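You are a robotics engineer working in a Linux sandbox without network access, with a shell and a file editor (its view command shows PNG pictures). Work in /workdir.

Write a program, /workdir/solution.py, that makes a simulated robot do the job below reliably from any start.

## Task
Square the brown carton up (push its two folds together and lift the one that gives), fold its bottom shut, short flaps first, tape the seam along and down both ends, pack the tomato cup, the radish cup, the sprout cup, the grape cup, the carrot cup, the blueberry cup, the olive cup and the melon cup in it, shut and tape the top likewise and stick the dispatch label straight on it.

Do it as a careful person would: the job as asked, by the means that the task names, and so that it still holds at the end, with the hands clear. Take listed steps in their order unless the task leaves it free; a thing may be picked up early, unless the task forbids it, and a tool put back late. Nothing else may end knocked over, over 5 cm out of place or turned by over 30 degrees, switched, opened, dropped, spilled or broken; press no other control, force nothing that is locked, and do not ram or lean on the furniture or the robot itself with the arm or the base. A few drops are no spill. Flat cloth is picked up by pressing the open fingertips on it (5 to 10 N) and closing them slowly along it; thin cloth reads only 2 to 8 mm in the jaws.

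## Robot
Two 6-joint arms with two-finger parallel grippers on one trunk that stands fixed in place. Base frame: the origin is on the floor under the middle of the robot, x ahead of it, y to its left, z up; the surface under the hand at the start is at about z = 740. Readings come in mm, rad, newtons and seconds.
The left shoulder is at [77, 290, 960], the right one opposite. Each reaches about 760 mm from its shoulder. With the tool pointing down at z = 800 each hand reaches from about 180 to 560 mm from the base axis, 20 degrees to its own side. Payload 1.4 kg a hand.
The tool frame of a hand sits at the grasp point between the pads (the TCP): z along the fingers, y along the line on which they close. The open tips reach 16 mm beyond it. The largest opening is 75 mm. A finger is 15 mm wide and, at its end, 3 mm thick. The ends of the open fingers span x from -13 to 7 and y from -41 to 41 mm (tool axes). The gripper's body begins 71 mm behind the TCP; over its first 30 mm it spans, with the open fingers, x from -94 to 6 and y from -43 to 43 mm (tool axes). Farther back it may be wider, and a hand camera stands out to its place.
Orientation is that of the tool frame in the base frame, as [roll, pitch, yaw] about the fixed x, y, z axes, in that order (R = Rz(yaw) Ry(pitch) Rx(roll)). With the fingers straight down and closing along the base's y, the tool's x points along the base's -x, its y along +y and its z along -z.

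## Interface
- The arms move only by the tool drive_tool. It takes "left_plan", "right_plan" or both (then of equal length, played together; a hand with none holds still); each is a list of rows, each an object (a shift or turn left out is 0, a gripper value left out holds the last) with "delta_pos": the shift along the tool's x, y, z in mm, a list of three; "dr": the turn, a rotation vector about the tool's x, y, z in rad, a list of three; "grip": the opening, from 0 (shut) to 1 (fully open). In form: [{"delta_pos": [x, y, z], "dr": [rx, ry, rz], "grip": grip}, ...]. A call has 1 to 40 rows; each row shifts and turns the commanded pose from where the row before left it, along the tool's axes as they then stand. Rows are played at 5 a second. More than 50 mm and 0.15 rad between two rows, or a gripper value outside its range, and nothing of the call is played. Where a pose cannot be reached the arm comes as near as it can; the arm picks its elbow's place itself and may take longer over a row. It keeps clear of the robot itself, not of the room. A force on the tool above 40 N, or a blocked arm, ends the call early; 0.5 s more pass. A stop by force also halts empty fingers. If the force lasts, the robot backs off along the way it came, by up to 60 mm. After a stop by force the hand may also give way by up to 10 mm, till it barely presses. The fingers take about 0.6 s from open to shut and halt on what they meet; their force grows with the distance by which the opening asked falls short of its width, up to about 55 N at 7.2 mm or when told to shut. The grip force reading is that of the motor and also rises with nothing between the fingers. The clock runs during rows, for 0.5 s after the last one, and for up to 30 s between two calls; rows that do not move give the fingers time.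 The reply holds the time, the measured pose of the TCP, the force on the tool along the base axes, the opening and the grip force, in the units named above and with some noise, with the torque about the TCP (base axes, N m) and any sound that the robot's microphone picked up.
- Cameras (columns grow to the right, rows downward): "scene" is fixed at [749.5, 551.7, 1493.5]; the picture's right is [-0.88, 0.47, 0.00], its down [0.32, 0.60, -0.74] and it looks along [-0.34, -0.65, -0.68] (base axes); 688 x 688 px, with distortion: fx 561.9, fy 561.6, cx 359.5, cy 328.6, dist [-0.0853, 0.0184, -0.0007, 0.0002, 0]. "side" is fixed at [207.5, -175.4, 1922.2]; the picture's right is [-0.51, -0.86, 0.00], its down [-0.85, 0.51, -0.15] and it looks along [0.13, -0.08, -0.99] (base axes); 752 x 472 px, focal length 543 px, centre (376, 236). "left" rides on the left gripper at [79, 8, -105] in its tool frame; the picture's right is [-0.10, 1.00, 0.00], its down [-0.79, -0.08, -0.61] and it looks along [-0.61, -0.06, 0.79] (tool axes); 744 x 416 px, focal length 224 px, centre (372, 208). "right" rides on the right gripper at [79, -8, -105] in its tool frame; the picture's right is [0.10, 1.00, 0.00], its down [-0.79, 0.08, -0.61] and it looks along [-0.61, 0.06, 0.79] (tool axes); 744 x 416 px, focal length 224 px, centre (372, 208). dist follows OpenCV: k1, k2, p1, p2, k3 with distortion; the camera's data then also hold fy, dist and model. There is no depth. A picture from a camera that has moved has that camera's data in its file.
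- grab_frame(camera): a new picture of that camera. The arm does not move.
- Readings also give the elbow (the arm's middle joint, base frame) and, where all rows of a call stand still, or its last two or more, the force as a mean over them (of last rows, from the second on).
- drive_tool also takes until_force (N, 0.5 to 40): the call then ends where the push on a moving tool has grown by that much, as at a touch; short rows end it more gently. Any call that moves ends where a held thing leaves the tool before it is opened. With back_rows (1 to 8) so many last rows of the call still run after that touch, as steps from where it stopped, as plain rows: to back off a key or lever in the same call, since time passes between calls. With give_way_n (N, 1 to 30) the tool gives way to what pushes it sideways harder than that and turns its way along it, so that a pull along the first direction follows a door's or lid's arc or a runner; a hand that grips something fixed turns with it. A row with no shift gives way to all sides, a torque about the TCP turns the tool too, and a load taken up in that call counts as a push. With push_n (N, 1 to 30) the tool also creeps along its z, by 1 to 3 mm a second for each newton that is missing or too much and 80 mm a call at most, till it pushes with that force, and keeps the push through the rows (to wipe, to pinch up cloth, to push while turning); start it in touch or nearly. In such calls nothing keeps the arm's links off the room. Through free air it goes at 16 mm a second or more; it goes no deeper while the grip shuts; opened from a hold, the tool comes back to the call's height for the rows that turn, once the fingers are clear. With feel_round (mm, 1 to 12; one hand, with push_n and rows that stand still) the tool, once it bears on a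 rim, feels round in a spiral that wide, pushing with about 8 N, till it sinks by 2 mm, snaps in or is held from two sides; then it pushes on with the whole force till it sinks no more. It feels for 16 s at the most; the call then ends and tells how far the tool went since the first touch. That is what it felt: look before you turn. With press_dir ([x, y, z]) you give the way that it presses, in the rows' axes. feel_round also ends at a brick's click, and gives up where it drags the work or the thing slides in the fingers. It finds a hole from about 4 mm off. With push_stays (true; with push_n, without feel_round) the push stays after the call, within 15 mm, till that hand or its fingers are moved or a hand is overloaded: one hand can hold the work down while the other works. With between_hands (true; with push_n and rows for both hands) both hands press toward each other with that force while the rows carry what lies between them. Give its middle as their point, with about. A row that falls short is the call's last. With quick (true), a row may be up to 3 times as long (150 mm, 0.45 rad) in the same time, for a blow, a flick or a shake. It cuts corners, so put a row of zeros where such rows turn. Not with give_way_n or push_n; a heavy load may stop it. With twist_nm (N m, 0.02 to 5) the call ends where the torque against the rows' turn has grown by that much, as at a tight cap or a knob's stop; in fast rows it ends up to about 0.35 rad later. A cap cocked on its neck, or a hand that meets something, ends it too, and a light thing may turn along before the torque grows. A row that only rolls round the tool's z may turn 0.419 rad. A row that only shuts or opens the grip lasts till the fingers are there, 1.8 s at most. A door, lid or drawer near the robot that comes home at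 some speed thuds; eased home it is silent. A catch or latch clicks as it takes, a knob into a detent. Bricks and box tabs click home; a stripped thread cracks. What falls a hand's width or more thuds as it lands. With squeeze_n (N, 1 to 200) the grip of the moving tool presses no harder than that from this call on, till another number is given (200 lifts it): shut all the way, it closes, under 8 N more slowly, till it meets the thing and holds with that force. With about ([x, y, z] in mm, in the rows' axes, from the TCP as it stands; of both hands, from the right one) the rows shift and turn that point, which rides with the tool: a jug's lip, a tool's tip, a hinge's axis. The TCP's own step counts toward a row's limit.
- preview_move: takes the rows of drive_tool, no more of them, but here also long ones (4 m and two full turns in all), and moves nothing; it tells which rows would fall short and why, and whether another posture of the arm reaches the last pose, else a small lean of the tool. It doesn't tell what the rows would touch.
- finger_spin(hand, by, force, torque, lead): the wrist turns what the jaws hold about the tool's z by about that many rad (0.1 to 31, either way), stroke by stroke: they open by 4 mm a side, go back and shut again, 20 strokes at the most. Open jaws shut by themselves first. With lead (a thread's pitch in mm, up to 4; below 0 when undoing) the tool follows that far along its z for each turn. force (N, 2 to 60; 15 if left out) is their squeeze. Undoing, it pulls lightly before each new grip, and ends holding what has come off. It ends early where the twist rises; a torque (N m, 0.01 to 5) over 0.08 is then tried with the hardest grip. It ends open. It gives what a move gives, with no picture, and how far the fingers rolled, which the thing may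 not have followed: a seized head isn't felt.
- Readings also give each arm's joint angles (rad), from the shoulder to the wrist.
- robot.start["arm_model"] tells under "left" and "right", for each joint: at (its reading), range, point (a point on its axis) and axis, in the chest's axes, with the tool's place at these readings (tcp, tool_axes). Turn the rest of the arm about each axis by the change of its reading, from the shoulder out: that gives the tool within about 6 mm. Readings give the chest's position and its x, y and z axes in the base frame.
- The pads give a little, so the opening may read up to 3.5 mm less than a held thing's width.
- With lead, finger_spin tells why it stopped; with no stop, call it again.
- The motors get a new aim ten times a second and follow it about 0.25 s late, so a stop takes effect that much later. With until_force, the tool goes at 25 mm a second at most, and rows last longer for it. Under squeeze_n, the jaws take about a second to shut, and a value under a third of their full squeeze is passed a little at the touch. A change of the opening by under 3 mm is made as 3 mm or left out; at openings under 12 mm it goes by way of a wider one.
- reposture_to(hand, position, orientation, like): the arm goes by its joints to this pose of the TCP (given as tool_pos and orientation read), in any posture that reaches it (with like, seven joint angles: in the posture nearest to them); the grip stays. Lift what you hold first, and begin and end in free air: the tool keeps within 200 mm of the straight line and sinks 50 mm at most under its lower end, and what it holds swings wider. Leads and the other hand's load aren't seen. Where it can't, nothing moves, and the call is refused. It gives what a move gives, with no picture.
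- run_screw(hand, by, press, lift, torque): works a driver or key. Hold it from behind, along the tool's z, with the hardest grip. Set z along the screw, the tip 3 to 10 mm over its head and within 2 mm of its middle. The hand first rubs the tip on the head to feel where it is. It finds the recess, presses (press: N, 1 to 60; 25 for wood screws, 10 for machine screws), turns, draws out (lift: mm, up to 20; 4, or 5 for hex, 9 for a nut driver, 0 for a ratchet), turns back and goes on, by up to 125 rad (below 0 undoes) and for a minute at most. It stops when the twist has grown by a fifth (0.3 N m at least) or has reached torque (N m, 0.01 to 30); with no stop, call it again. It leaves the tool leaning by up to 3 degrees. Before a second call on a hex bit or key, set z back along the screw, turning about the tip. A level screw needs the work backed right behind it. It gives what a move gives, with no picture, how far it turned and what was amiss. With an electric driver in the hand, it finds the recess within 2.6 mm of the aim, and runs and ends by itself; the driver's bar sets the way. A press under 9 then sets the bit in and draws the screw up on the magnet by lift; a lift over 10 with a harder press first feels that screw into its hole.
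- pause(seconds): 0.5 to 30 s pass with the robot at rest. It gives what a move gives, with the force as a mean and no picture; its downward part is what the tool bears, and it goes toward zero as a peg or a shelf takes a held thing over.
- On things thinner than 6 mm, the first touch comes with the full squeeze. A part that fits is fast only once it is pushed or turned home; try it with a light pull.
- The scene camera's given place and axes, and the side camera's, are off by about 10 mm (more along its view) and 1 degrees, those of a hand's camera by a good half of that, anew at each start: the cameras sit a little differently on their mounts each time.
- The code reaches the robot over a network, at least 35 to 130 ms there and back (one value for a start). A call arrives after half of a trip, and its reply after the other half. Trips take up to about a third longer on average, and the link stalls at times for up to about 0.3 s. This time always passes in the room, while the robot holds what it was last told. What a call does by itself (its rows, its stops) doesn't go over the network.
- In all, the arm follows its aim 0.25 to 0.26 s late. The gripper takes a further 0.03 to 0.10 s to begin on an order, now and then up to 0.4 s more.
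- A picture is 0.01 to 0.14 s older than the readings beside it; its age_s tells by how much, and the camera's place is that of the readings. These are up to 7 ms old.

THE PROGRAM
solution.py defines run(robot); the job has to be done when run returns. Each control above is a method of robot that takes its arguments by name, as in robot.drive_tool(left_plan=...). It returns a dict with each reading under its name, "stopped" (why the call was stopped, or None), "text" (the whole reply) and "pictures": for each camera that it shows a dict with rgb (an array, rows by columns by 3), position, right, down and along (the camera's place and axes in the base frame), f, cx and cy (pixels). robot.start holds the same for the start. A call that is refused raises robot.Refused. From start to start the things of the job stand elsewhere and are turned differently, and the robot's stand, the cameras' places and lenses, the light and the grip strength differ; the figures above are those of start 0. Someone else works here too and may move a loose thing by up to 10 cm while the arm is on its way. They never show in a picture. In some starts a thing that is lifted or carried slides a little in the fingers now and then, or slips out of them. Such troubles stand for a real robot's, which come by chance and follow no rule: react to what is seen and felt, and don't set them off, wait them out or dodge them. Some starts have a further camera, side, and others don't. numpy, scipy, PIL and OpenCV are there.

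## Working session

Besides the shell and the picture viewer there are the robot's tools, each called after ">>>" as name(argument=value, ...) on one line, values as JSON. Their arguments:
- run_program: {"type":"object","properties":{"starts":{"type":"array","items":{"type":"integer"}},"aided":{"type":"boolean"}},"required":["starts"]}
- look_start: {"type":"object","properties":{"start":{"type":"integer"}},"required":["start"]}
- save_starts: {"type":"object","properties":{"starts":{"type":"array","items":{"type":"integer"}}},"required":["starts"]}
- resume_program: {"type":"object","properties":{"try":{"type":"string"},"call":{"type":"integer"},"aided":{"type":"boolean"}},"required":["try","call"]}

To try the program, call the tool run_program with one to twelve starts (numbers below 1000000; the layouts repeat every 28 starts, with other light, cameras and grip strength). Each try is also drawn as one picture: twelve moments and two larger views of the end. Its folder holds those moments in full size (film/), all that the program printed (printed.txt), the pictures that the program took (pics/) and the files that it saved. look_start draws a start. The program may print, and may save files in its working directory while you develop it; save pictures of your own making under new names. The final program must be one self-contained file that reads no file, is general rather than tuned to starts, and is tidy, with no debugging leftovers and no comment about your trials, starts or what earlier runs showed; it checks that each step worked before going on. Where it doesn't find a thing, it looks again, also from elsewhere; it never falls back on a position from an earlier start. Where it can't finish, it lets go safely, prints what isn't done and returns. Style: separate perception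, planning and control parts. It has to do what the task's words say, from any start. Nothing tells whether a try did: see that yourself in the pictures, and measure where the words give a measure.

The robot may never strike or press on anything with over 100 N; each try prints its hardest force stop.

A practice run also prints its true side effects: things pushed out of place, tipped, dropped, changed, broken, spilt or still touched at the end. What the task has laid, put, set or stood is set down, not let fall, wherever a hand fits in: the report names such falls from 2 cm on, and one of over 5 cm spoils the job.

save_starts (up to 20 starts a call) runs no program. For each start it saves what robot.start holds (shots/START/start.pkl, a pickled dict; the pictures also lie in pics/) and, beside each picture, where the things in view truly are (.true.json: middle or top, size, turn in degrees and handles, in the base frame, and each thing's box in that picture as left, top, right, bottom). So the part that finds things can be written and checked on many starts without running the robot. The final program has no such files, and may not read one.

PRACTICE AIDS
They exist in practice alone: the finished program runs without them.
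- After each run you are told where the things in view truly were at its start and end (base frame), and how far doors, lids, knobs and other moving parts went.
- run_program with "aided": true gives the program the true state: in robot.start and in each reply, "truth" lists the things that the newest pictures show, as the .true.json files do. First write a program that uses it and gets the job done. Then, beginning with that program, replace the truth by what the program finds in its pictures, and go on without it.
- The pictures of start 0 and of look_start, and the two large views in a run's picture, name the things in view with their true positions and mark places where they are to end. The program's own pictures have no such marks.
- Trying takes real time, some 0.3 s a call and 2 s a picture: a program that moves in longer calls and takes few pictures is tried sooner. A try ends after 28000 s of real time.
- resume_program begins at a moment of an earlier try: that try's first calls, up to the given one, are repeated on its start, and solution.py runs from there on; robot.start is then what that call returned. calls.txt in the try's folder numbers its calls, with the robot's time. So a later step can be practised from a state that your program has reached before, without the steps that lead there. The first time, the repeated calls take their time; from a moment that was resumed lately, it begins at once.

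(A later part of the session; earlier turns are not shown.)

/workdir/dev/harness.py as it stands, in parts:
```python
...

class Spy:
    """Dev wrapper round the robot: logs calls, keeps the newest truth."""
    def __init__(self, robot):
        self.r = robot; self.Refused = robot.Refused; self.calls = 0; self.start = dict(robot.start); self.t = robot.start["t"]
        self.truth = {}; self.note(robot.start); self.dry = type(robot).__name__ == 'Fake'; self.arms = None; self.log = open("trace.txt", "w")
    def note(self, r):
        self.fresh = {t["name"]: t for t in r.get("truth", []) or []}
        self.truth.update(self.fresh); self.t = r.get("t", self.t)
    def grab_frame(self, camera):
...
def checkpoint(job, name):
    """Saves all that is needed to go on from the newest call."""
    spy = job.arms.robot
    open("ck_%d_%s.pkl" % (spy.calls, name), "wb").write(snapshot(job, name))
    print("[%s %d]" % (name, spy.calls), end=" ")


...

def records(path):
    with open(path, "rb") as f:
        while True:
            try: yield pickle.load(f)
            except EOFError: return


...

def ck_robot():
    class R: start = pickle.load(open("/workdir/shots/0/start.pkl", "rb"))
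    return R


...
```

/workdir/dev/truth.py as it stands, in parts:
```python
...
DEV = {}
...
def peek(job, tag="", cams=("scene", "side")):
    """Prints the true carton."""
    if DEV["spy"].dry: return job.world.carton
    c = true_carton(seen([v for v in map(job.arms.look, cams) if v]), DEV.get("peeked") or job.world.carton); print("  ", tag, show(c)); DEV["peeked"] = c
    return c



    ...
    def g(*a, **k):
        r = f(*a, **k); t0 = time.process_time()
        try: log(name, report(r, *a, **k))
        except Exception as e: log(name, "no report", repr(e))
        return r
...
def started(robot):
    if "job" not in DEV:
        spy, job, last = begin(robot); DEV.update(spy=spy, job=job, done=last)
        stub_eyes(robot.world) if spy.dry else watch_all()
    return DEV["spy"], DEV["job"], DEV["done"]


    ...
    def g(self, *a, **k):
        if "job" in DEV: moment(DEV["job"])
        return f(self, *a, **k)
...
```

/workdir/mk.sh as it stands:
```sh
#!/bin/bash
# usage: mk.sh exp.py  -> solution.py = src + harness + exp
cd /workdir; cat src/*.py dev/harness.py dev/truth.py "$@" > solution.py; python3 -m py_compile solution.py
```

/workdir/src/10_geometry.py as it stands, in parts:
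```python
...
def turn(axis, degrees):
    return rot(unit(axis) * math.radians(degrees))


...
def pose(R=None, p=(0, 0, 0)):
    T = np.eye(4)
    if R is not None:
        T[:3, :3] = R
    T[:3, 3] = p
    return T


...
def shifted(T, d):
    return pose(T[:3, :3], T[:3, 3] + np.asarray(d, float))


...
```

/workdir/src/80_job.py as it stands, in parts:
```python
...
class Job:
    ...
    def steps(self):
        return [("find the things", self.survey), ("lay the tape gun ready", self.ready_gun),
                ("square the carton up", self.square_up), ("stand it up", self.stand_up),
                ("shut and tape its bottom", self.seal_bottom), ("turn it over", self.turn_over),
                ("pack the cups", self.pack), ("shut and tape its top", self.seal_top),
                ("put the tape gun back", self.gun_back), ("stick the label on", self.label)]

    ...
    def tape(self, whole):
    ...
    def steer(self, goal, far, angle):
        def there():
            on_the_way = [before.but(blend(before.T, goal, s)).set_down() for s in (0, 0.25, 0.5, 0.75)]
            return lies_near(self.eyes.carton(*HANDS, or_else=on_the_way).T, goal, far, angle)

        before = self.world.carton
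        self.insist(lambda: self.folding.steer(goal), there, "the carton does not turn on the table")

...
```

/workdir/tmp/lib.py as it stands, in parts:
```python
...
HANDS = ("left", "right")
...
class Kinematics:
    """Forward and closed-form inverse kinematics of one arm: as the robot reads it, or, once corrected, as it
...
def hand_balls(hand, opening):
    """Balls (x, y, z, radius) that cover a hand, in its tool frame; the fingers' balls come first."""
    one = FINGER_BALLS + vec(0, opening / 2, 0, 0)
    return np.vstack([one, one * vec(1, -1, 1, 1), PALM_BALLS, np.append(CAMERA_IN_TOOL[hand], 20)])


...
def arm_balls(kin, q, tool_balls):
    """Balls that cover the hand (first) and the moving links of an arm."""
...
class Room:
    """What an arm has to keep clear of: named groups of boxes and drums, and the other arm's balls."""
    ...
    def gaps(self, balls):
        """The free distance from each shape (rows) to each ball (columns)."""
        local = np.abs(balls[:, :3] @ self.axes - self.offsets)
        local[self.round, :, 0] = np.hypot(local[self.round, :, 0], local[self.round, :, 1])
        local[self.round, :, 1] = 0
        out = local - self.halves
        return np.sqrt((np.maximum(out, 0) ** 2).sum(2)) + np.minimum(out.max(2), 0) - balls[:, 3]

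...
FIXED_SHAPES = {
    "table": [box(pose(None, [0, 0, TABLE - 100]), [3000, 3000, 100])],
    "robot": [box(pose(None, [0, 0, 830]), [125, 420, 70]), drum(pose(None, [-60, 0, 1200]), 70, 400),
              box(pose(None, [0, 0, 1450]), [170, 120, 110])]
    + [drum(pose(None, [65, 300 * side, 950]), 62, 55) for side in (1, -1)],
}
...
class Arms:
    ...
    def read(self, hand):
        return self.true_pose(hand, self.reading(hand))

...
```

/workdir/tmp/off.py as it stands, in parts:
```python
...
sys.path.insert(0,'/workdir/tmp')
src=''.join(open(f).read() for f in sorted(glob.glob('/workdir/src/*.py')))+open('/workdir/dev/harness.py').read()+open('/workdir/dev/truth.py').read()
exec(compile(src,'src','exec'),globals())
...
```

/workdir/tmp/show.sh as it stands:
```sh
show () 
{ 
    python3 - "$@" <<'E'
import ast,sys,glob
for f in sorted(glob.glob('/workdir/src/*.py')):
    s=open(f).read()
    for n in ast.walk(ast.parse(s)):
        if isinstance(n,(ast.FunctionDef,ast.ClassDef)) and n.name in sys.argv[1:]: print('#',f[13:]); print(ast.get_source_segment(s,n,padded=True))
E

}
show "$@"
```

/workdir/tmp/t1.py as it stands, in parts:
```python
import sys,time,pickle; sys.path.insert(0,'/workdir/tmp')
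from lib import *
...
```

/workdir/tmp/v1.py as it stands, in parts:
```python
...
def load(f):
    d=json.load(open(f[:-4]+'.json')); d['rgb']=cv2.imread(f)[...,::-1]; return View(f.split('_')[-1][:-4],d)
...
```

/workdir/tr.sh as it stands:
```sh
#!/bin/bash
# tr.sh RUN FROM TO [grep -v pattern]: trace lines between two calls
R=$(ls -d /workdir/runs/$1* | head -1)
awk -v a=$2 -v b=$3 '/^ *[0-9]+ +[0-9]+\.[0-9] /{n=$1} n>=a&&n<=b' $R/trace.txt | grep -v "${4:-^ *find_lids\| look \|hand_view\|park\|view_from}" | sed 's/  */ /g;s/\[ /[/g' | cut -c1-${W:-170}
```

```bash
cd /workdir && grep -n "^FIXED_SHAPES" -A4 src/30_body.py | cut -c1-220; grep -l "would meet the robot" runs/*/trace.txt; cat src/*.py > tmp/lib.py; cat > tmp/t2.py <<'E'
import sys,pickle,re,glob; sys.path.insert(0,'/workdir/tmp')
from lib import *
np.set_printoptions(precision=2,suppress=True,linewidth=200)
exec(open('/workdir/dev/harness.py').read().split('class Spy')[0]); src=open('/workdir/dev/harness.py').read()
exec(src[src.index('def records'):src.index('def ck_robot')])
st=pickle.load(open('/workdir/shots/0/start.pkl','rb')); kin=Kinematics(st,'left')
room=Room({'robot':FIXED_SHAPES['robot']})
worst=[]
for run in ('110_start94','109_start29'):
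  for t,sig,blob in records('/workdir/runs/%s/moments.pkl'%run):
    ck=pickle.loads(blob); s=ck['job']['arms']['d']['state']
    for h in HANDS:
        k=Kinematics(st,h) if 0 else None
    q=np.array(s['left_joint angles'])[Kinematics.USED]; b=arm_balls(kin,q,hand_balls('left',0)); g=room.gaps(b)
    i,j=np.unravel_index(g.argmin(),g.shape)
    if g.min()<45: print(run[:3],ck['calls'],'gap %.0f shape %d ball %d'%(g.min(),i,j),b[j].round(),q, 'STOP' if "robot's body" in s['text'] else '')
E
python3 tmp/t2.py | head -40
```

```text
108:FIXED_SHAPES = {
109-    "table": [box(pose(None, [0, 0, TABLE - 100]), [3000, 3000, 100])],
110-    "robot": [box(pose(None, [0, 0, 830]), [125, 420, 70]), drum(pose(None, [-60, 0, 1200]), 70, 400),
111-              box(pose(None, [0, 0, 1450]), [170, 120, 110])]
112-    + [drum(pose(None, [65, 300 * side, 950]), 62, 55) for side in (1, -1)],
runs/071_start5/trace.txt
runs/110_start94/trace.txt
110 263 gap 24 shape 0 ball 33 [165.  92. 918.  20.] [ 1.1 -0.1  2.4  0.   1.9  0.2] 
110 264 gap 24 shape 0 ball 33 [165.  92. 918.  20.] [ 1.1 -0.1  2.4  0.   1.9  0.2] 
110 265 gap 43 shape 0 ball 33 [186.  98. 917.  20.] [ 1.  -0.1  2.4 -0.   1.9  0.2] 
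110 278 gap 26 shape 0 ball 33 [169. 107. 915.  20.] [ 1.2 -0.2  2.5 -0.1  1.9 -0.1] 
110 279 gap 27 shape 0 ball 33 [169. 106. 916.  20.] [ 1.2 -0.2  2.5 -0.1  1.9 -0.1] 
110 354 gap 26 shape 0 ball 28 [135. -61. 960.  35.] [ 1.5  0.5  2.3 -0.9  2.7 -1.2] 
110 355 gap 26 shape 0 ball 29 [152. -69. 955.  36.] [ 1.3  0.6  2.2 -1.   2.5 -1.3] 
110 356 gap 27 shape 0 ball 29 [153. -71. 956.  36.] [ 1.3  0.6  2.2 -1.   2.5 -1.3] 
110 369 gap 44 shape 2 ball 40 [ 142.  119. 1248.   48.] [ 1.1  0.5  1.1  1.2  1.9 -1.7] 
110 370 gap 44 shape 2 ball 40 [ 142.  119. 1248.   48.] [ 1.1  0.5  1.1  1.2  1.9 -1.7] 
110 371 gap 44 shape 2 ball 40 [ 142.  119. 1248.   48.] [ 1.1  0.5  1.1  1.2  1.9 -1.7] 
110 372 gap 44 shape 2 ball 40 [ 142.  119. 1248.   48.] [ 1.1  0.5  1.1  1.2  1.9 -1.7] 
110 431 gap 43 shape 2 ball 40 [ 132.  126. 1250.   48.] [ 1.2  0.4  1.3  1.2  2.  -1.8] 
110 432 gap 43 shape 2 ball 40 [ 132.  126. 1250.   48.] [ 1.2  0.4  1.3  1.2  2.  -1.8] 
110 433 gap 43 shape 2 ball 40 [ 132.  126. 1250.   48.] [ 1.2  0.4  1.3  1.2  2.  -1.8] 
110 434 gap 43 shape 2 ball 40 [ 132.  126. 1250.   48.] [ 1.2  0.4  1.3  1.2  2.  -1.8] 
110 457 gap 43 shape 2 ball 40 [ 133.  126. 1249.   48.] [ 1.2  0.4  1.3  1.2  2.  -1.8] 
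110 458 gap 43 shape 2 ball 40 [ 133.  126. 1249.   48.] [ 1.2  0.4  1.3  1.2  2.  -1.8] 
110 459 gap 43 shape 2 ball 40 [ 133.  126. 1249.   48.] [ 1.2  0.4  1.3  1.2  2.  -1.8] 
110 460 gap 43 shape 2 ball 40 [ 133.  126. 1249.   48.] [ 1.2  0.4  1.3  1.2  2.  -1.8] 
110 625 gap 22 shape 3 ball 36 [ 174.  242. 1023.   42.] [ 0.5 -0.2  2.9 -0.5  2.4  0.5] 
110 626 gap 44 shape 3 ball 36 [205. 253. 939.  42.] [ 0.3  0.5  2.9 -1.3  2.3  0.4] 
110 627 gap 44 shape 3 ball 36 [206. 253. 938.  42.] [ 0.3  0.5  2.9 -1.3  2.3  0.4] 
110 628 gap 44 shape 3 ball 36 [205. 253. 937.  42.] [ 0.3  0.5  2.9 -1.3  2.3  0.4] 
110 629 gap 22 shape 3 ball 36 [ 178.  244. 1013.   42.] [ 0.4 -0.1  2.9 -0.6  2.4  0.4] 
110 650 gap 44 shape 2 ball 40 [ 139.  125. 1248.   48.] [ 1.1  0.4  1.3  1.2  2.  -1.8] 
110 651 gap 44 shape 2 ball 40 [ 139.  125. 1248.   48.] [ 1.1  0.4  1.3  1.2  2.  -1.8] 
110 652 gap 44 shape 2 ball 40 [ 139.  125. 1248.   48.] [ 1.1  0.4  1.3  1.2  2.  -1.8] 
110 653 gap 44 shape 2 ball 40 [ 139.  125. 1248.   48.] [ 1.1  0.4  1.3  1.2  2.  -1.8] 
110 802 gap 29 shape 0 ball 33 [174.  70. 867.  20.] [ 1.1  0.2  2.4 -0.2  1.6  0.2] STOP
110 804 gap 21 shape 0 ball 33 [166.  75. 866.  20.] [ 1.1  0.2  2.4 -0.2  1.7  0.3] STOP
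110 806 gap 23 shape 0 ball 33 [168.  75. 866.  20.] [ 1.   0.2  2.4 -0.2  1.7  0.3] STOP
110 819 gap 32 shape 0 ball 33 [177.  78. 866.  20.] [ 1.1  0.2  2.4 -0.2  1.7  0. ] STOP
110 821 gap 23 shape 0 ball 33 [168.  76. 867.  20.] [ 1.1  0.1  2.4 -0.2  1.7  0.2] STOP
110 823 gap 28 shape 0 ball 33 [173.  78. 867.  20.] [ 1.1  0.1  2.4 -0.2  1.7  0.2] STOP
110 834 gap 30 shape 0 ball 33 [175.  76. 867.  20.] [ 1.1  0.2  2.4 -0.1  1.7  0. ] STOP
110 836 gap 26 shape 0 ball 33 [171.  76. 867.  20.] [ 1.1  0.2  2.4 -0.2  1.7  0.2] STOP
110 838 gap 27 shape 0 ball 33 [172.  76. 867.  20.] [ 1.1  0.2  2.4 -0.2  1.7  0.2] STOP
110 839 gap 45 shape 0 ball 33 [190.  68. 905.  20.] [ 1.   0.1  2.3 -0.   1.6  0.2] 
110 840 gap 45 shape 0 ball 33 [190.  68. 905.  20.] [ 1.   0.1  2.3 -0.   1.6  0.2] 
```

```bash
cd /workdir && sed -i 's/box(pose(None, \[0, 0, 830\]), \[125, 420, 70\])/box(pose(None, [0, 0, 825]), [152, 420, 70])/' src/30_body.py && W=120 ./tr.sh 110 786 802 "^ *find_lids" | cut -c1-110; cat > dev/x9.py <<'E'


def run(robot):
    spy, job, last = started(robot)
    site = shifted(job.site, X * 20) @ pose(turn(Z, 2))
    job.steer(site, 18, 5); peek(job, "end")
    job.tape(False)
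    DEV["done"] = "seal_top"; checkpoint(job, "seal_top")
    steps(robot)
E
./mk.sh dev/x9.py
```

```text
786 1578.3 look side rtf=90 ltf=90 rw=90 btf=90 ftf=90 lw=90 bw=89 ([346.0, -91.0, 790.0], 95.0, 90)
 fit_carton 0.96 at [434. -84. 793.] yaw -84 pitch 0 roll 0 skew 89 up [87, 89, 90, 90] low [91, 95, 89, 88]
 true at [433. -84. 790.] yaw -85 pitch 0 roll 0 skew 89 up [90, 90, 90, 90] low [91, 95, 89, 88]
787 1583.6 hand_view:2050 R[454 -291 913] e[4 -2 2] a0 F[-1 1 0] o51.8 
788 1583.6 look right lw=90 ltf=90 rtf=90 btf=90 ftf=90 rw=90 bw=89 ([346.0, -91.0, 790.0], 95.0, 90)
 tape_cover [1.0, 1.0]
789 1587.8 carry_by_tips:2447 L[292 18 823] e[-2 1 -4] a0 F[0 -3 0] o0.0 
790 1589.9 carry_by_tips:2447 R[561 -181 834] e[3 0 0] a1 F[-7 0 0] o0.0 
791 1590.8 carry_by_tips:2448 L[315 19 824] e[-1 0 -4] a1 F[-2 3 2] o0.0 R[539 -183 835] e[4 1 1] a1 F[13 1 0]
792 1592.0 carry_by_tips:2450 L[321 19 823] e[-4 -1 -5] a1 F[-6 5 2] o0.0 R[538 -184 834] e[12 0 0] a2 F[12 1 
793 1600.6 carry_by_tips:2451 L[475 35 827] e[0 1 -2] a0 F[-6 4 1] o0.0 R[319 -200 833] e[5 -5 0] a1 F[0 -1 -1
794 1602.0 carry_by_tips:2451 L[490 22 828] e[1 1 -1] a1 F[-5 4 2] o0.0 R[299 -186 832] e[4 -4 -1] a1 F[5 -2 1
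795 1603.4 carry_by_tips:2452 L[485 53 823] e[-2 1 -6] a1 F[2 -2 -2] o0.0 R[301 -216 831] e[4 -3 -1] a1 F[-2 1
796 1608.2 hand_view:2050 L[309 133 988] e[0 1 -4] a1 F[-4 -2 -2] o0.0 
797 1608.2 look left bw=89 ltf=89 lw=90 btf=90 ftf=90 rtf=89 ([405.0, 4.0, 790.0], 4.0, 90)
798 1612.1 hand_view:2050 R[309 -267 979] e[2 -2 -2] a1 F[0 1 -2] o0.0 
799 1612.1 look right btf=90 ltf=89 bw=89 ftf=90 lw=90 rtf=89 ([405.0, 4.0, 790.0], 4.0, 90)
800 1612.1 look scene btf=90 ltf=89 bw=89 ftf=90 lw=90 rtf=89 ([405.0, 4.0, 790.0], 4.0, 90)
801 1612.1 look side btf=90 ltf=89 bw=89 ftf=90 lw=90 rtf=89 ([405.0, 4.0, 790.0], 4.0, 90)
 fit_carton 0.96 at [411. -82. 793.] yaw 4 pitch 0 roll 0 skew 89 up [89, 88, 90, 89] low [95, 91, 88, 89]
 true at [410. -83. 790.] yaw 4 pitch -0 roll 0 skew 89 up [90, 90, 90, 90] low [95, 91, 88, 89]
802 1620.2 carry_by_tips:2447 L[244 -32 842] e[3 -13 13] a4 F[1 1 3] o0.0 left hand out of reach, approached a
```

>>> resume_program(try="110_start94", call=801, aided=true)

```text
start 94: the program ran to its end; ended at 1869 s after 106 calls; force stops 0; side effects: none; picture: runs/111_start94/film.png
truly, at the start (base frame, mm): brown carton middle [485.0, 65.0, 742.0], turned -90.0 degrees; tomato cup middle [374.0, 297.0, 770.0], turned 28.0 degrees; brown carton inside top [443.0, 65.0, 828.0], turned -90.0 degrees; radish cup middle [534.0, -580.0, 770.0], turned 1.0 degrees; sprout cup middle [373.0, 399.0, 770.0], turned 3.0 degrees; grape cup middle [672.0, 159.0, 770.0], turned 95.0 degrees; carrot cup middle [452.0, 387.0, 770.0], turned 155.0 degrees; blueberry cup middle [649.0, 358.0, 770.0], turned -7.0 degrees; olive cup middle [700.0, 28.0, 770.0], turned -163.0 degrees; melon cup middle [806.0, 327.0, 770.0],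 turned -148.0 degrees; dispatch label middle [560.0, -475.0, 815.0], turned -90.0 degrees; brown carton back bottom flap middle [394.0, -105.0, 752.0], turned to 0.0 degrees (shut 90.0, open 0.0); brown carton front bottom flap middle [394.0, 65.0, 742.0], turned to 0.0 degrees (shut 90.0, open 0.0); brown carton left bottom flap middle [398.0, 105.0, 749.0], turned to 0.0 degrees (shut 90.0, open 0.0); brown carton back wall middle [485.0, -105.0, 752.0], turned to 178.0 degrees (shut 90.0, open 0.0); brown carton left wall middle [485.0, 105.0, 749.0], turned to 2.0 degrees (shut 90.0, open 0.0)
truly, at the end (base frame, mm): brown carton middle [526.0, -78.0, 790.0], turned -83.0 degrees; dispatch label middle [483.0, -84.0, 840.0], turned 7.0 degrees
truly, parts that move: brown carton back bottom flap turns from 90 (shut) to 0 (open) degrees: 0 at the start, 0 to 90.4 on the way, 90 at the end; brown carton front bottom flap turns from 90 (shut) to 0 (open) degrees: 0 at the start, 0 to 90.3 on the way, 90 at the end; brown carton left bottom flap turns from 90 (shut) to 0 (open) degrees: 0 at the start, 0 to 97 on the way, 89.7 at the end; brown carton back wall turns from 90 (shut) to 0 (open) degrees: 178 at the start, 87.8 to 178 on the way, 89.2 at the end; brown carton left wall turns from 90 (shut) to 0 (open) degrees: 2 at the start, 2 to 92.1 on the way, 90.7 at the end; brown carton right bottom flap turns from 90 (shut) to 0 (open) degrees: 91.8 at the start, 89.7 to 91.8 on the way, 89.7 at the end; brown carton right wall turns from 90 (shut) to 0 (open) degrees: 92.1 at the start, 90.8 to 92.1 on the way, 90.8 at the end; brown carton right top flap turns from 90 (shut) to 0 (open) degrees: -0 at the start, -0.3 to 107.3 on the way, 89.8 at the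 end
resumed at 801 off 0.2
   end at [433. -83. 790.] yaw -84 pitch 0 roll -0 skew 89 up [90, 90, 90, 90] low [95, 91, 88, 89]
[seal_top 863] [gun_back 880] [label 907]
```

```bash
cd /workdir && cat src/72_handling.py src/52_grips.py
```

```text
# =============================================== control: cups and the tape gun

class Handling:
    """Takes, carries and sets down the cups and the tape gun."""

    def __init__(self, arms, eyes):
        self.arms, self.eyes, self.world = arms, eyes, arms.world
        self.gun_grip = self.lean = None

    def hand_for(self, name):
        hand = min(HANDS, key=lambda hand: norm(flat(self.world.cups[name] - self.arms.kin[hand].base)) - 70 * SIDE[hand])
        self.arms.park(OTHER[hand])
        return hand

    def find(self, hand, name):
        foot = self.eyes.cup(hand, name)
        if foot is None:
            raise Trouble("the %s cup is not to be seen" % name)
        return foot

    def take_cup(self, hand, name, head, lean):
        """False if the cup is no longer where it was seen, or has not come with the hand."""
        arms, foot = self.arms, self.world.cups[name]
        grip = cup_grip(foot, head, lean)
        arms.travel(hand, over(grip, 70), grip=FULL_OPENING)
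        arms.move(hand, over(grip, 38))
        arms.settle(hand, over(grip, 38))
        self.eyes.note_cups(arms.look(hand))
        if norm(self.world.cups[name] - foot) > 5:
            arms.move(hand, over(grip, 70))
            return False
        arms.move(hand, shifted(arms.aim[hand], grip[:3, 3] - over(grip, 38)[:3, 3]), step=15)
        arms.grip(hand, 0, 2, squeeze_n=12)
        if not 44 < arms.opening(hand) < 58:
            arms.grip(hand, FULL_OPENING, 2)
            arms.move(hand, over(grip, 70))
            return False
        del self.world.cups[name]
        self.lean = lean
        arms.load[hand] = Load(name, 40, placed(inv(grip), cup_balls(foot)), 0.5)
        arms.move(hand, over(grip, 80), step=20)
        return True

    def leave_cup(self, hand, name, foot, head, lean):
        arms, grip = self.arms, cup_grip(foot, head, lean)
        arms.travel(hand, over(grip, 80))
        arms.move(hand, over(grip, 15), shifted(grip, -Z), step=15)
        arms.let_go(hand, FULL_OPENING)
        self.world.cups[name] = foot
        arms.move(hand, over(grip, 70), step=20)

    def shift_cup(self, name, near, keep_out):
        """Stands a cup on a free spot of the table, close to `near` and clear of the given balls."""
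        arms, world, hand = self.arms, self.world, self.hand_for(name)
        for _ in range(4):
            foot = self.find(hand, name)
            room = arms.room(hand).without(name)
            value, *plan = plan_cup_move(arms.kin[hand], hand, room, foot, free_spots(world, arms.kin[hand], room, near, keep_out))
            if value > 1.3:
                break
            lean, head, spot, last = plan
            if self.take_cup(hand, name, head, lean):
                return self.leave_cup(hand, name, spot, last, lean)
        raise Trouble("there is no way to move the %s cup" % name)

    def reach_into_carton(self, hand, poses, **options):
        """Finds out on the first of the poses how far the hand is off, and makes up for it on the others."""
        arms = self.arms
        arms.move(hand, poses[0], step=15)
        arms.settle(hand, poses[0], np.zeros(3), within=1.0)
        bias = arms.aim[hand][:3, 3] - poses[0][:3, 3]
        arms.move(hand, *[shifted(T, bias) for T in poses[1:]], **options)

    def lower_into_carton(self, hand, name, slot, way):
        arms, world = self.arms, self.world
        arms.travel(hand, way[0])
        self.reach_into_carton(hand, [*way[1:3], shifted(way[3], -Z * 2)], step=10)
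        arms.let_go(hand, RELEASE)
        arms.move(hand, shifted(arms.aim[hand], Z * 38), step=15)
        arms.move(hand, way[1], step=15, grip=0)
        start = apply(way[3], vec(-6, 0, 2)) * [1, 1, 0] + on_floor(world.carton, slot[0]) * Z
        if len(slot) > 1:
            nudger = "right" if slot[0][0] < -60 else hand
            poses = plan_nudge(arms.kin[nudger], nudger, Room(world.groups()), start, on_floor(world.carton, slot[1]))
            if nudger != hand:
                arms.move(hand, way[0])
                arms.park(hand)
                hand = nudger
                arms.travel(hand, shifted(poses[0], Z * 110), grip=0)
            self.reach_into_carton(hand, poses, step=7)
        world.cups[name] = on_floor(world.carton, slot[-1])
        world.packed.append(name)
        arms.move(hand, way[1] if len(slot) == 1 else shifted(arms.aim[hand], Z * 40))

    def pack(self, name, slot):
        """Stands a cup in a slot of the carton, if need be by way of a handier spot on the table."""
        arms, world, relays = self.arms, self.world, 0
        for _ in range(6):
            hand = self.hand_for(name)
            foot = self.find(hand, name)
            kin, room = arms.kin[hand], arms.room(hand).without(name)
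            value, lean, head, way = plan_cup_into(kin, hand, room, world.carton, foot, vec(*slot[0]))
            if relays < 2 and grip_options(kin, hand, room, foot, lean)[0] > 0.8:
                self.shift_cup(name, flat(kin.base) + X * (340 - 40 * relays) + Z * TABLE, np.zeros((0, 4)))
                relays += 1
            elif value < 1.5 and self.take_cup(hand, name, head, lean):
                return self.lower_into_carton(hand, name, slot, way)
        raise Trouble("there is no way to pack the %s cup" % name)

    def clear(self, balls):
        """Moves the cups that stand among the balls out of the way."""
        for name, foot in list(self.world.cups.items()):
            if Room({name: [cup_shape(foot)]}).clearance(balls) < 12:
                self.shift_cup(name, foot, balls)

    def put_aside(self, hand, gun_rest):
        """Sets down the cup or the gun that a hand holds."""
        arms, load = self.arms, self.arms.load[hand]
        if load.name == "tape gun":
            arms.move(hand, shifted(arms.read(hand), Z * 40), step=10)
            self.leave_gun(gun_rest, self.gun_grip)
        elif load.name in LID_COLOURS:
            room = arms.room(hand)
            spots = free_spots(self.world, arms.kin[hand], room, arms.read(hand)[:3, 3], np.zeros((0, 4)))
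            _, head, k = min((*grip_options(arms.kin[hand], hand, room, spot, self.lean), k) for k, spot in enumerate(spots))
            self.leave_cup(hand, load.name, spots[k], head, self.lean)

    def take_gun(self, grip):
        arms, hand = self.arms, "right"
        T = self.eyes.gun() @ grip
        arms.travel(hand, shifted(T, Z * 110), grip=52)
        arms.move(hand, shifted(T, Z * 45))
        arms.settle(hand, shifted(T, Z * 45))
        seen = find_gun([arms.look(hand)], self.world.gun)
        if seen is not None and gap(seen, self.world.gun)[0] > 14:
            raise Trouble("the tape gun has been moved")
        arms.move(hand, shifted(arms.aim[hand], -Z * 45), step=15)
        arms.grip(hand, 0, 2, squeeze_n=200)
        if not 17 < arms.opening(hand) < 25:
            arms.let_go(hand, 52)
            raise Trouble("the tape gun is not in the fingers")
        self.world.gun, self.gun_grip, arms.load[hand] = None, grip, gun_load(grip)
        arms.move(hand, shifted(T, Z * 90), step=15)

    def leave_gun(self, G, grip):
        arms, hand, T = self.arms, "right", G @ grip
        arms.travel(hand, shifted(T, Z * 90), pace=0.6)
        arms.move(hand, shifted(T, Z * 15), T, step=15)
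        arms.let_go(hand, 52)
        self.world.gun = G
        arms.move(hand, shifted(T, Z * 110))


# ============================================== planning: cups and the tape gun

LID_SKIRT = 55.0


def cup_grip(foot, head, lean):
    """The pads on the lid of an upright cup. A hand that leans far takes it with its very ends."""
    height, depth = LID_SKIRT + np.interp(lean, [60, 69], [0, 5]), np.interp(abs(lean), [35, 65], [2, 9])
    return tool_at(foot + Z * height, down(foot, head, lean)[:3, :3], vec(-6, 0, depth))


def over(grip, height):
    """A pose on the way to a grip: from above, and for a hand that reaches far out also from behind."""
    return shifted(grip, height * (Z - flat(grip[:3, 2]) * np.interp(-grip[2, 2], [0.4, 0.65], [0.6, 0])))


def grip_options(kin, hand, room, foot, lean):
    """The least strain with which a hand at this lean takes or leaves a cup, and its heading then."""
    balls, options = hand_balls(hand, FULL_OPENING), []
    for aside in range(-180, 180, 15) if abs(lean) < 50 else range(-30, 31, 5):
        head = bearing(foot - kin.base) + aside
        grip = cup_grip(foot, head, lean)
        if kin.slack(grip) > 0:
            poses = (grip, over(grip, 70))
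            options.append((max(strain(kin, T, room, balls, want=18)[0] for T in poses) + abs(aside) / 1000, head))
    return min(options, default=(9.0, 0.0))


def plan_cup_move(kin, hand, room, foot, spots):
    """The best (strain, lean, heading at the cup, spot, heading there) by which to move a cup to one of the spots."""
    plans = []
    for lean in (0, 15, 30, 42, 52, 60, 66, 69):
        value, head = grip_options(kin, hand, room, foot, lean)
        for rank, spot in enumerate(spots if value < 1 else []):
            there, last = grip_options(kin, hand, room, spot, lean)
            plans.append((max(value, there) + lean / 250 + rank / 40, lean, head, spot, last))
            if there < 0.3:
                break
    return min(plans, key=lambda plan: plan[0], default=(9.0,))


def free_spots(world, kin, room, near, keep_out):
    """Places in an arm's reach with room for a cup and a hand round it, those closest to `near` first."""
    grid = plane_grid((150, -750), (800, 650), 25.0, TABLE).reshape(-1, 3)
    balls = np.column_stack([grid + Z * 30, np.full(len(grid), CUP_RADIUS)])
    gaps = room.without("table").gaps(balls).min(0)
    if len(keep_out):
        apart = np.linalg.norm(balls[:, None, :3] - keep_out[None, :, :3], axis=2) - keep_out[:, 3] - CUP_RADIUS
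        gaps = np.minimum(gaps, apart.min(1) + 10)
    reach = np.linalg.norm((grid - kin.base)[:, :2], axis=1)
    costs = np.linalg.norm(grid - near, axis=1) - 2 * np.minimum(gaps, 70) + 1.5 * np.maximum(reach - 420, 0)
    spots = []
    for k in np.argsort(costs):
        if gaps[k] > 32 and reach[k] < 700 and world.overhang(grid[k]) < -60 and all(norm(grid[k] - p) > 45 for p in spots):
            spots.append(grid[k])
    return spots[:30]


SLOTS = [((-84, 21), (-93, 58)), ((-88, -21), (-95, -58)), ((87, 21), (94, 58)), ((87, -21), (94, -58)),
         ((-50, 0),), ((11, 21), (1, 58)), ((11, -21), (1, -58)), ((48, 0),)]
FLOOR, RELEASE = -42.0, 61.0


def on_floor(carton, spot):
    """The floor lies lower between the short flaps."""
    return apply(carton.T, [*spot, FLOOR - (BOARD if abs(spot[0]) < HALF_LENGTH - FLAP else 0)])


def plan_packing(kin, hand, room, carton, spot, lean):
    """How a hand at this lean stands a cup near a spot in the carton: the strain, and its poses from above the flaps down."""
    fingers, things = close_hand(hand, RELEASE), room.without("table")

    def way_in(p):
        foot = on_floor(carton, spot + p[1:])
        inward, outward = flat(carton.T[:3, 3] - foot), turn(cross(foot - kin.base, Z), 18)
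        grip = cup_grip(np.zeros(3), bearing(carton.T[:3, 0] * SIDE[hand]) + p[0], lean)
        return [pose(outward, foot + Z * 190 + 0.2 * inward) @ grip] \
            + [shifted(grip, foot + Z * up + inward * share) for up, share in ((80, 0.08), (36, 0), (0, 0))]

    def trouble(p):
        way, cup = way_in(p), np.append(on_floor(carton, spot + p[1:]) + Z * 50, CUP_RADIUS)
        value = max(strain(kin, way[-1], room, fingers, want=9)[0], *[1 - kin.slack(T) / 0.25 for T in way[:2]],
                    1 - things.gaps(cup[None]).min() / 9)
        return value + abs(p[0]) / 150 + norm(p[1:]) / 30

    p, value = minimise(trouble, [(aside, 0, 0) for aside in range(-24, 25, 8)], (4, 1.5, 1.5), rounds=10)
    return value, way_in(p)


def plan_cup_into(kin, hand, room, carton, foot, spot):
    """The best (strain, lean, heading at the cup, poses in the carton) by which to pack a cup."""
    middle, plans = np.interp(spot[0] * SIDE[hand], [-85, -50, 10, 50, 88], [-27, -16, 6, 31, 45]), []
    for lean in middle + vec(-3, 0, 4):
        value, head = grip_options(kin, hand, room, foot, lean)
        there, way = plan_packing(kin, hand, room, carton, spot, lean)
        plans.append((max(value, there) + 0.1 * min(value, there) + abs(lean) / 400, lean, head, way))
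    return min(plans, key=lambda plan: plan[0])


def plan_nudge(kin, hand, room, start, goal):
    """The poses by which the backs of the shut fingers slide a cup from beside the carton's middle to its wall, where
    open fingers do not fit. The more they roll toward the cup, the lower they meet it."""
    push, fingers = unit(goal - start), close_hand(hand, 0)
    across = cross(push, Z)
    head = bearing(across * np.sign(across @ (start - kin.base)))

    def behind_cup(p, foot, up, roll):
        R = turn(across, roll) @ down(foot, head + p[0], p[1])[:3, :3]
        return tool_at(foot - push * CUP_RADIUS + Z * (LID_SKIRT + up), R, vec(-12, 8 * np.sign(R[:, 1] @ push), 2))

    def poses(p):
        keys = (start - 4 * push, 38, p[2]), (start - 3 * push, 3, p[2]), ((start + goal) / 2, -6, p[2:].mean()), (goal + 6 * push, -8, p[3])
        return [behind_cup(p, *key) for key in (*keys, (goal - 16 * push, 45, p[2]))]

    def trouble(p):
        crowded = max(strain(kin, T, room, fingers, want=9)[0] for T in poses(p)[1:4])
        return max(crowded, 0.4) + abs(p[0]) / 50 + (abs(p[2] - 5) + abs(p[3] - 16)) / 100

    return poses(minimise(trouble, [(0, lean, 4, roll) for lean in (5, 40) for roll in (6, 14)], (3, 4, 2, 3), rounds=12)[0])


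CARRY_GRIP = pose(axes_zy(-Z, Y), [15, 0, 0])
TAPING_GRIP = pose(axes_zy(-Z, -Y), [40, 0, 0])


def plan_gun_rest(kin, world, room, keep_out):
    """A place for the lying gun where the hand can leave it and take it again the other way round."""
    balls, things = hand_balls("right", 52), room.without("table").plus(work=keep_out)

    def gun_at_rest(p):
        return pose(turn(Z, p[2]), [p[0], p[1], TABLE + GUN_HEIGHT])

    def trouble(p):
        G = gun_at_rest(p)
        values = [strain(kin, shifted(G @ grip, Z * up), room, balls, want=12)[0]
                  for grip in (CARRY_GRIP, TAPING_GRIP) for up in (0, 110)]
        return max(*values, 1 - things.gaps(placed(G, GUN_BALLS)).min() / 22,
                   1 + world.overhang(apply(G, [[40, 0, 0], [128, 26, 0], [200, -10, 0]])) / 40)

    home = world.gun[:3, 3]
    seeds = [(home[0] + x, home[1] + y, bearing(home + vec(x, y, 0) - kin.base) + yaw)
             for x in (-40, 30, 100) for y in (-200, -130, -60, 10) for yaw in (-95, 80, 100)]
    p, _ = minimise(lambda p: max(trouble(p), 0.2) + norm(p[:2] - home[:2]) / 3000, seeds, (30, 30, 12), rounds=20)
    return gun_at_rest(p), trouble(p)
```

```bash
cd /workdir && python3 tmp/end.py 111 && cat tmp/end.py | head -20
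```

```text
import sys; exec(open('/workdir/tmp/recs.py').read())
vs=looks(sys.argv[1]); ims=[]
k=max(i for i,v in enumerate(vs) if v.camera=='right' and v.world.carton.upper['near']>80 and v.shows(v.world.carton.T[None,:3,3]).all() and v.world.gun is not None and vs[i-1].camera=='left')
for v in [vs[k-1],vs[k],[v for v in vs if v.camera=='scene'][-1],vs[-1]]: ims.append(crop(v,draw(v,[],0),corners(v.world.carton.shapes()),480))
sheet(ims,2)
```

View /workdir/tmp/m.png

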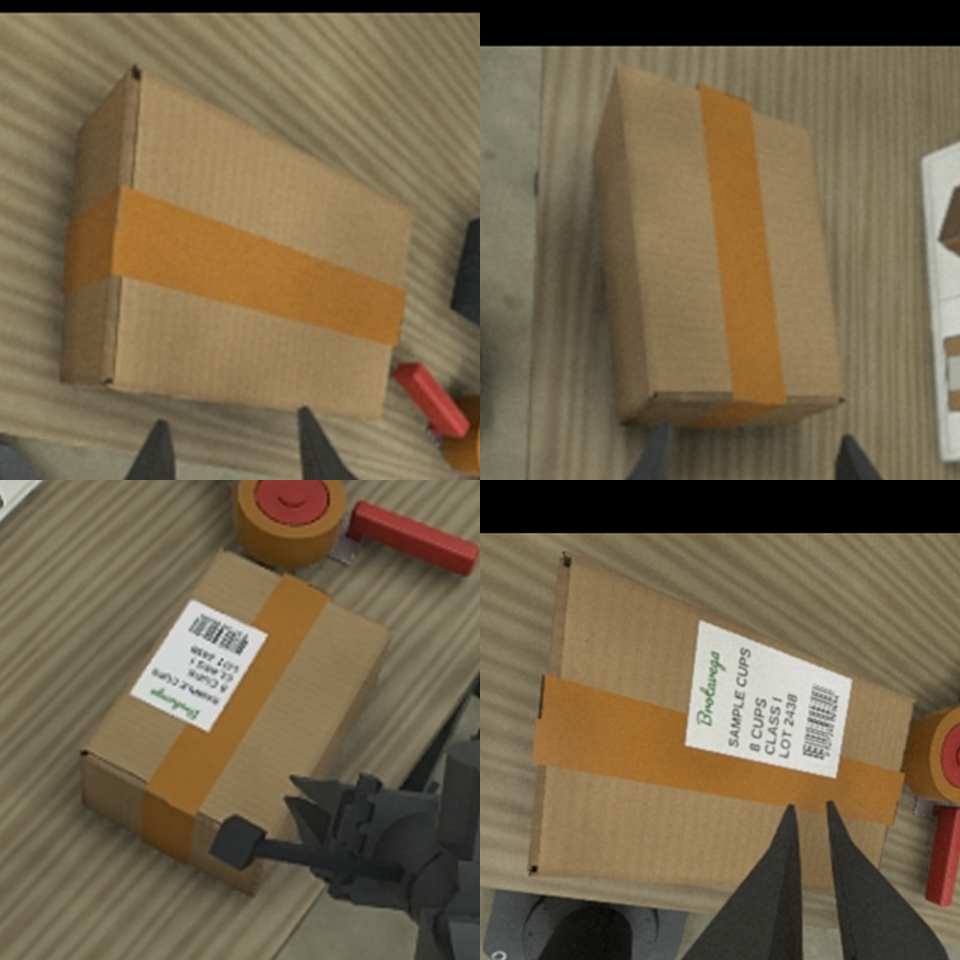

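```bash
cd /workdir && for d in runs/102_* runs/109_* runs/110_* runs/111_*; do echo $d $(stat -c %y $d/solution.py | cut -c12-19) $(stat -c %y $d/trace.txt | cut -c12-19) $(stat -c %y $d/film.png | cut -c12-19) $(wc -l < $d/calls.txt); done; stat -c %y dev/x9.py tmp/t2.py tmp/t1.py| cut -c12-19; cat src/40_views.py | sed -n '/^LID_COLOURS/,$p'
```

```text
runs/102_start138 07:49:42 08:00:03 00:00:00 390
runs/102_start29 07:49:40 07:54:41 00:00:00 207
runs/102_start61 07:49:42 07:57:22 00:00:00 290
runs/102_start94 07:49:41 07:54:19 00:00:00 194
runs/109_start29 09:05:01 09:12:59 00:00:00 328
runs/109_start94 09:05:01 09:12:50 00:00:00 298
runs/110_start94 09:18:43 09:36:12 00:00:00 848
runs/111_start94 09:37:45 09:50:56 00:00:00 907
09:37:30
09:37:16
09:16:26
LID_COLOURS = {"tomato": (0.66, 0.22, 0.18), "radish": (0.84, 0.44, 0.58), "sprout": (0.27, 0.51, 0.25),
               "grape": (0.36, 0.23, 0.43), "carrot": (0.84, 0.49, 0.22), "blueberry": (0.23, 0.34, 0.59),
               "olive": (0.19, 0.18, 0.17), "melon": (0.87, 0.73, 0.27)}


def sticker_outline(view, white, centre):
    """Fits the rim of a lid's white sticker near a guess: its middle, and the ring's colours against the white."""
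    angles = np.linspace(0, 2 * math.pi, 36, endpoint=False)
    rays, radii = np.column_stack([np.cos(angles), np.sin(angles), 0 * angles]), np.arange(0, 31, 0.5)
    waves = np.column_stack([np.ones(36), rays[:, :2], np.cos(2 * angles), np.sin(2 * angles)])
    rim, weights = np.full(36, STICKER_RADIUS), np.ones(36)
    for _ in range(3):
        pixels = view.project(centre + rays[:, None] * (radii[None, :, None] * rim[:, None, None] / STICKER_RADIUS))
        if not view.inside(pixels[:, :52], 0.5).all():
            return None
        profile = view.at(pixels, white)
        paper = np.percentile(profile[:, 10:36], 80)
        dark = 42 + profile[:, 42:54].argmin(1)
        level = (paper + np.median(profile[np.arange(36), dark])) / 2
        bright = (profile > level) & (np.arange(len(radii)) < dark[:, None])
        last = np.where(bright, np.arange(len(radii)), 0).max(1)
        a, b = profile[np.arange(36), last], profile[np.arange(36), last + 1]
        found = (last + np.clip((a - level) / np.maximum(a - b, 1e-3), 0, 1)) * 0.5 * rim / STICKER_RADIUS
        for _ in range(5):
            shape = np.linalg.lstsq(waves * weights[:, None], found * weights, rcond=None)[0]
            misses = found - waves @ shape
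            weights = 1 / np.sqrt(1 + (misses / 0.5) ** 2)
        centre, rim = centre + vec(shape[1], shape[2], 0), shape[0] + waves[:, 3:] @ shape[3:]
        if not 15 < shape[0] < 26 or norm(shape[3:]) > 2.6:
            return None
    if np.percentile(np.abs(misses), 85) > 0.35 + 0.22 * view.grain(centre):
        return None
    colours = view.at(view.project(centre + rays[:, None] * (rim[:, None] * vec(0.3, 0.5, 0.65, 0.8, 1.2))[..., None]))
    paper = colours[:, :4].reshape(-1, 3)
    paper = paper[paper.min(1) >= np.percentile(paper.min(1), 60)].mean(0)
    if paper.min() < 0.7 * paper.max():
        return None
    return centre, colours[:, 4] / paper, shape[0]


def lid_name(ring):
    """The cup whose lid has this ring of colours, or None. Blur and gloss mix some white into them."""
    colour = np.median(ring, axis=0)
    shade = np.clip(ring @ colour / (colour @ colour), 0.65, 1.45)
    if np.percentile(np.linalg.norm(ring - np.outer(shade, colour), axis=1), 80) > 0.15:
        return None
    misses = {name: min(norm(colour - (np.array(c) * (1 - haze) + haze)) + 0.1 * haze for haze in (-0.1, 0, 0.1, 0.2, 0.3))
              for name, c in LID_COLOURS.items()}
    name = min(misses, key=misses.get)
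    return name if misses[name] < 0.17 else None


def find_lids(view, height=TABLE + CUP_HEIGHT, low=(-50, -900), high=(950, 750)):
    """The middles of the upright cups' lids that a picture shows at a height, by name."""
    grid, white = plane_grid(low, high, 2.0, height), view.rgb.min(2)
    pixels = view.project(grid)
    plain = view.at(pixels, white)
    unlettered = cv2.morphologyEx(plain, cv2.MORPH_CLOSE, disc(3))
    steps = []
    for way in map(heading, range(0, 360, 30)):
        inner, outer = (np.roll(image, np.round(-way[:2] * cells).astype(int), (0, 1))
                        for image, cells in ((unlettered, 6.5), (plain, 12)))
        steps.append((np.minimum(inner, unlettered) - outer) / (unlettered + 15))
    score = np.min(steps, axis=0) * (view.inside(pixels) & (view.grain(grid) < 5.0))
    lids = {}
    for at in peaks(cv2.blur(score.astype(np.float32), (3, 3)), 0.1, 10, 24):
        outline = sticker_outline(view, white, grid[at])
        name = outline and lid_name(outline[1])
        if name and name not in lids:
            lids[name] = outline[0]
    return lids


def locate_lid(view, name, guess, reach=20.0):
    """The middle of a known lid near a guess, or None. This also works in shade and from far aside."""
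    rays = np.array([heading(way) for way in range(0, 360, 18)])
    places = plane_grid(guess[:2] - reach, guess[:2] + reach, 1.25, guess[2]).reshape(-1, 1, 3)
    pixels = [view.project(places + rays * radius) for radius in (8, 16.5, 22.7)]
    middle, inner, ring = map(view.at, pixels)
    paper = np.percentile(np.concatenate([middle, inner], axis=1), 75, axis=1, keepdims=True) + 1
    ring, misses = ring / paper, []
    for haze in (-0.1, 0.05, 0.2):
        colour = np.array(LID_COLOURS[name]) * (1 - haze) + haze
        shade = np.clip(ring @ colour / (colour @ colour), 0.6, 1.35)
        misses.append(np.minimum(np.linalg.norm(ring - shade[..., None] * colour, axis=2), 0.4).mean(1))
    misfit = np.min(misses, axis=0) + np.minimum(np.linalg.norm(inner / paper - 1, axis=2), 0.5).mean(1) * 0.5 \
        + np.maximum(0, 0.72 - paper.min(2) / paper.max(2))[:, 0] + ~view.inside(pixels[2]).all(1)
    if misfit.min() > 0.34:
        return None
    return np.average(places[:, 0], axis=0, weights=np.maximum(0, misfit.min() + 0.04 - misfit))
```

```bash
cd /workdir && for r in 109_start29 109_start94 110_start94; do awk '/stand_up:/{split($0,a," ");h=substr($4,1,1);f=1} /true at/&&f{print FILENAME,h,$0;f=0}' runs/$r/trace.txt | sed 's/  */ /g' | cut -c1-100; done; cat runs/*/trace.txt | grep -o "o[0-9.]* [a-z].*" | grep -v "heard\|out of reach" | sed 's/^o[0-9.]* //; s/[0-9]\+/N/g' | cut -c1-90 | sort | uniq -c | sort -rn | head -8; bash tmp/show.sh carry_path plan_stand_up
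```

```text
runs/109_start29/trace.txt L true at [404. -77. 874.] yaw -85 pitch 0 roll 0 skew 87 up [0, 0, 0, 1]
runs/109_start94/trace.txt L true at [402. -65. 874.] yaw -80 pitch 0 roll 0 skew 88 up [0, 0, 0, 1]
runs/110_start94/trace.txt L true at [398. -27. 790.] yaw -89 pitch -0 roll 0 skew 88 up [0, 1, 1, 1
      7 clear way for the left arm
      5 stopped in row N (right hand): the held thing left the tool; the commanded pose 
      4 clear way for the right arm
      4 clear way for the %s arm" % hand)
      3 the left forearm leant on something, up to N N
      2 stopped in row N (right hand): the force on the tool passed its limit at N N (t
      2 stopped in row N (left hand): the force on the tool passed its limit at N N (th
      2 not stay down")
# 54_carton_moves.py
def carry_path(carton, goal, count):
    """The lying carton's poses as it is stood up at the goal. Its far lower edge gets there early, while it still
    trails the hand: pushed ahead, it would jam on the table."""
    foot = vec(0, -HALF_WIDTH, corners(carton.but(np.eye(4)).shapes())[:, 2].min())
    first, last, path = apply(carton.T, foot), apply(goal, foot), [carton.T]
    for s in np.linspace(0, 1, count + 1):
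        progress, lift = (np.interp(6 * s, range(7), keys) for keys in ((0, 0.2, 0.45, 0.7, 0.92, 1, 1), (10, 15, 20, 25, 22, 12, 6)))
        T = carton.but(blend(carton.T, goal, s)).set_down().T
        path.append(shifted(T, flat(first + (last - first) * progress - apply(T, foot)) + Z * lift))
    return path + [carton.but(goal).set_down().T]
# 54_carton_moves.py
def plan_stand_up(kin, hand, carton, room, goal):
    """The tool poses by which one hand, holding the lying carton's uppermost flap, stands it up at the goal."""
    body, balls = Room(carton.but(np.eye(4)).groups()), hand_balls(hand, 30)

    def grips(p, flip, path):
        bends = np.interp(np.linspace(0, 1, len(path)), [0.35, 0.85], p[2:]) + carton.upper["far"]
        return [flap_grip(carton, p[0], p[1], bend, flip) for bend in bends]

    def trouble(p, flip, path=carry_path(carton, goal, 4)):
        local = grips(p, flip, path)
        values = [strain(kin, T @ grip, room, balls)[0] for T, grip in zip(path, local)]
        for T, grip in ((path[0], local[0]), (path[-1], local[-1])):
            gaps = body.gaps(placed(grip, balls))
            gaps[body.names.index("far flap"), FINGERS] = 99
            values += [1 - gaps.min() / 16, strain(kin, backed(T @ grip, 50), room, balls)[0]]
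        strained = max(0, abs(p[0]) - 75) / 10 + max(0, abs(p[1]) - 50) / 10 + max(0, np.abs(p[2:]).max() - 15) / 5
        return max(values) + 0.2 * np.mean(values) + abs(p[0]) / 300 + np.abs(p[2:]).sum() / 150 + strained

    seeds = [(along, slant, -10, 10) for along in (-60, 0, 60) for slant in (-45, -25, 0, 25, 45)]
    value, flip, p = min((value, flip, tuple(p)) for flip in (1, -1)
                         for p, value in [minimise(lambda p: trouble(p, flip), seeds, (15, 10, 8, 8), rounds=12)])
    path = carry_path(carton, goal, 6)
    return value, [T @ grip for T, grip in zip(path, grips(np.array(p), flip, path))]
```

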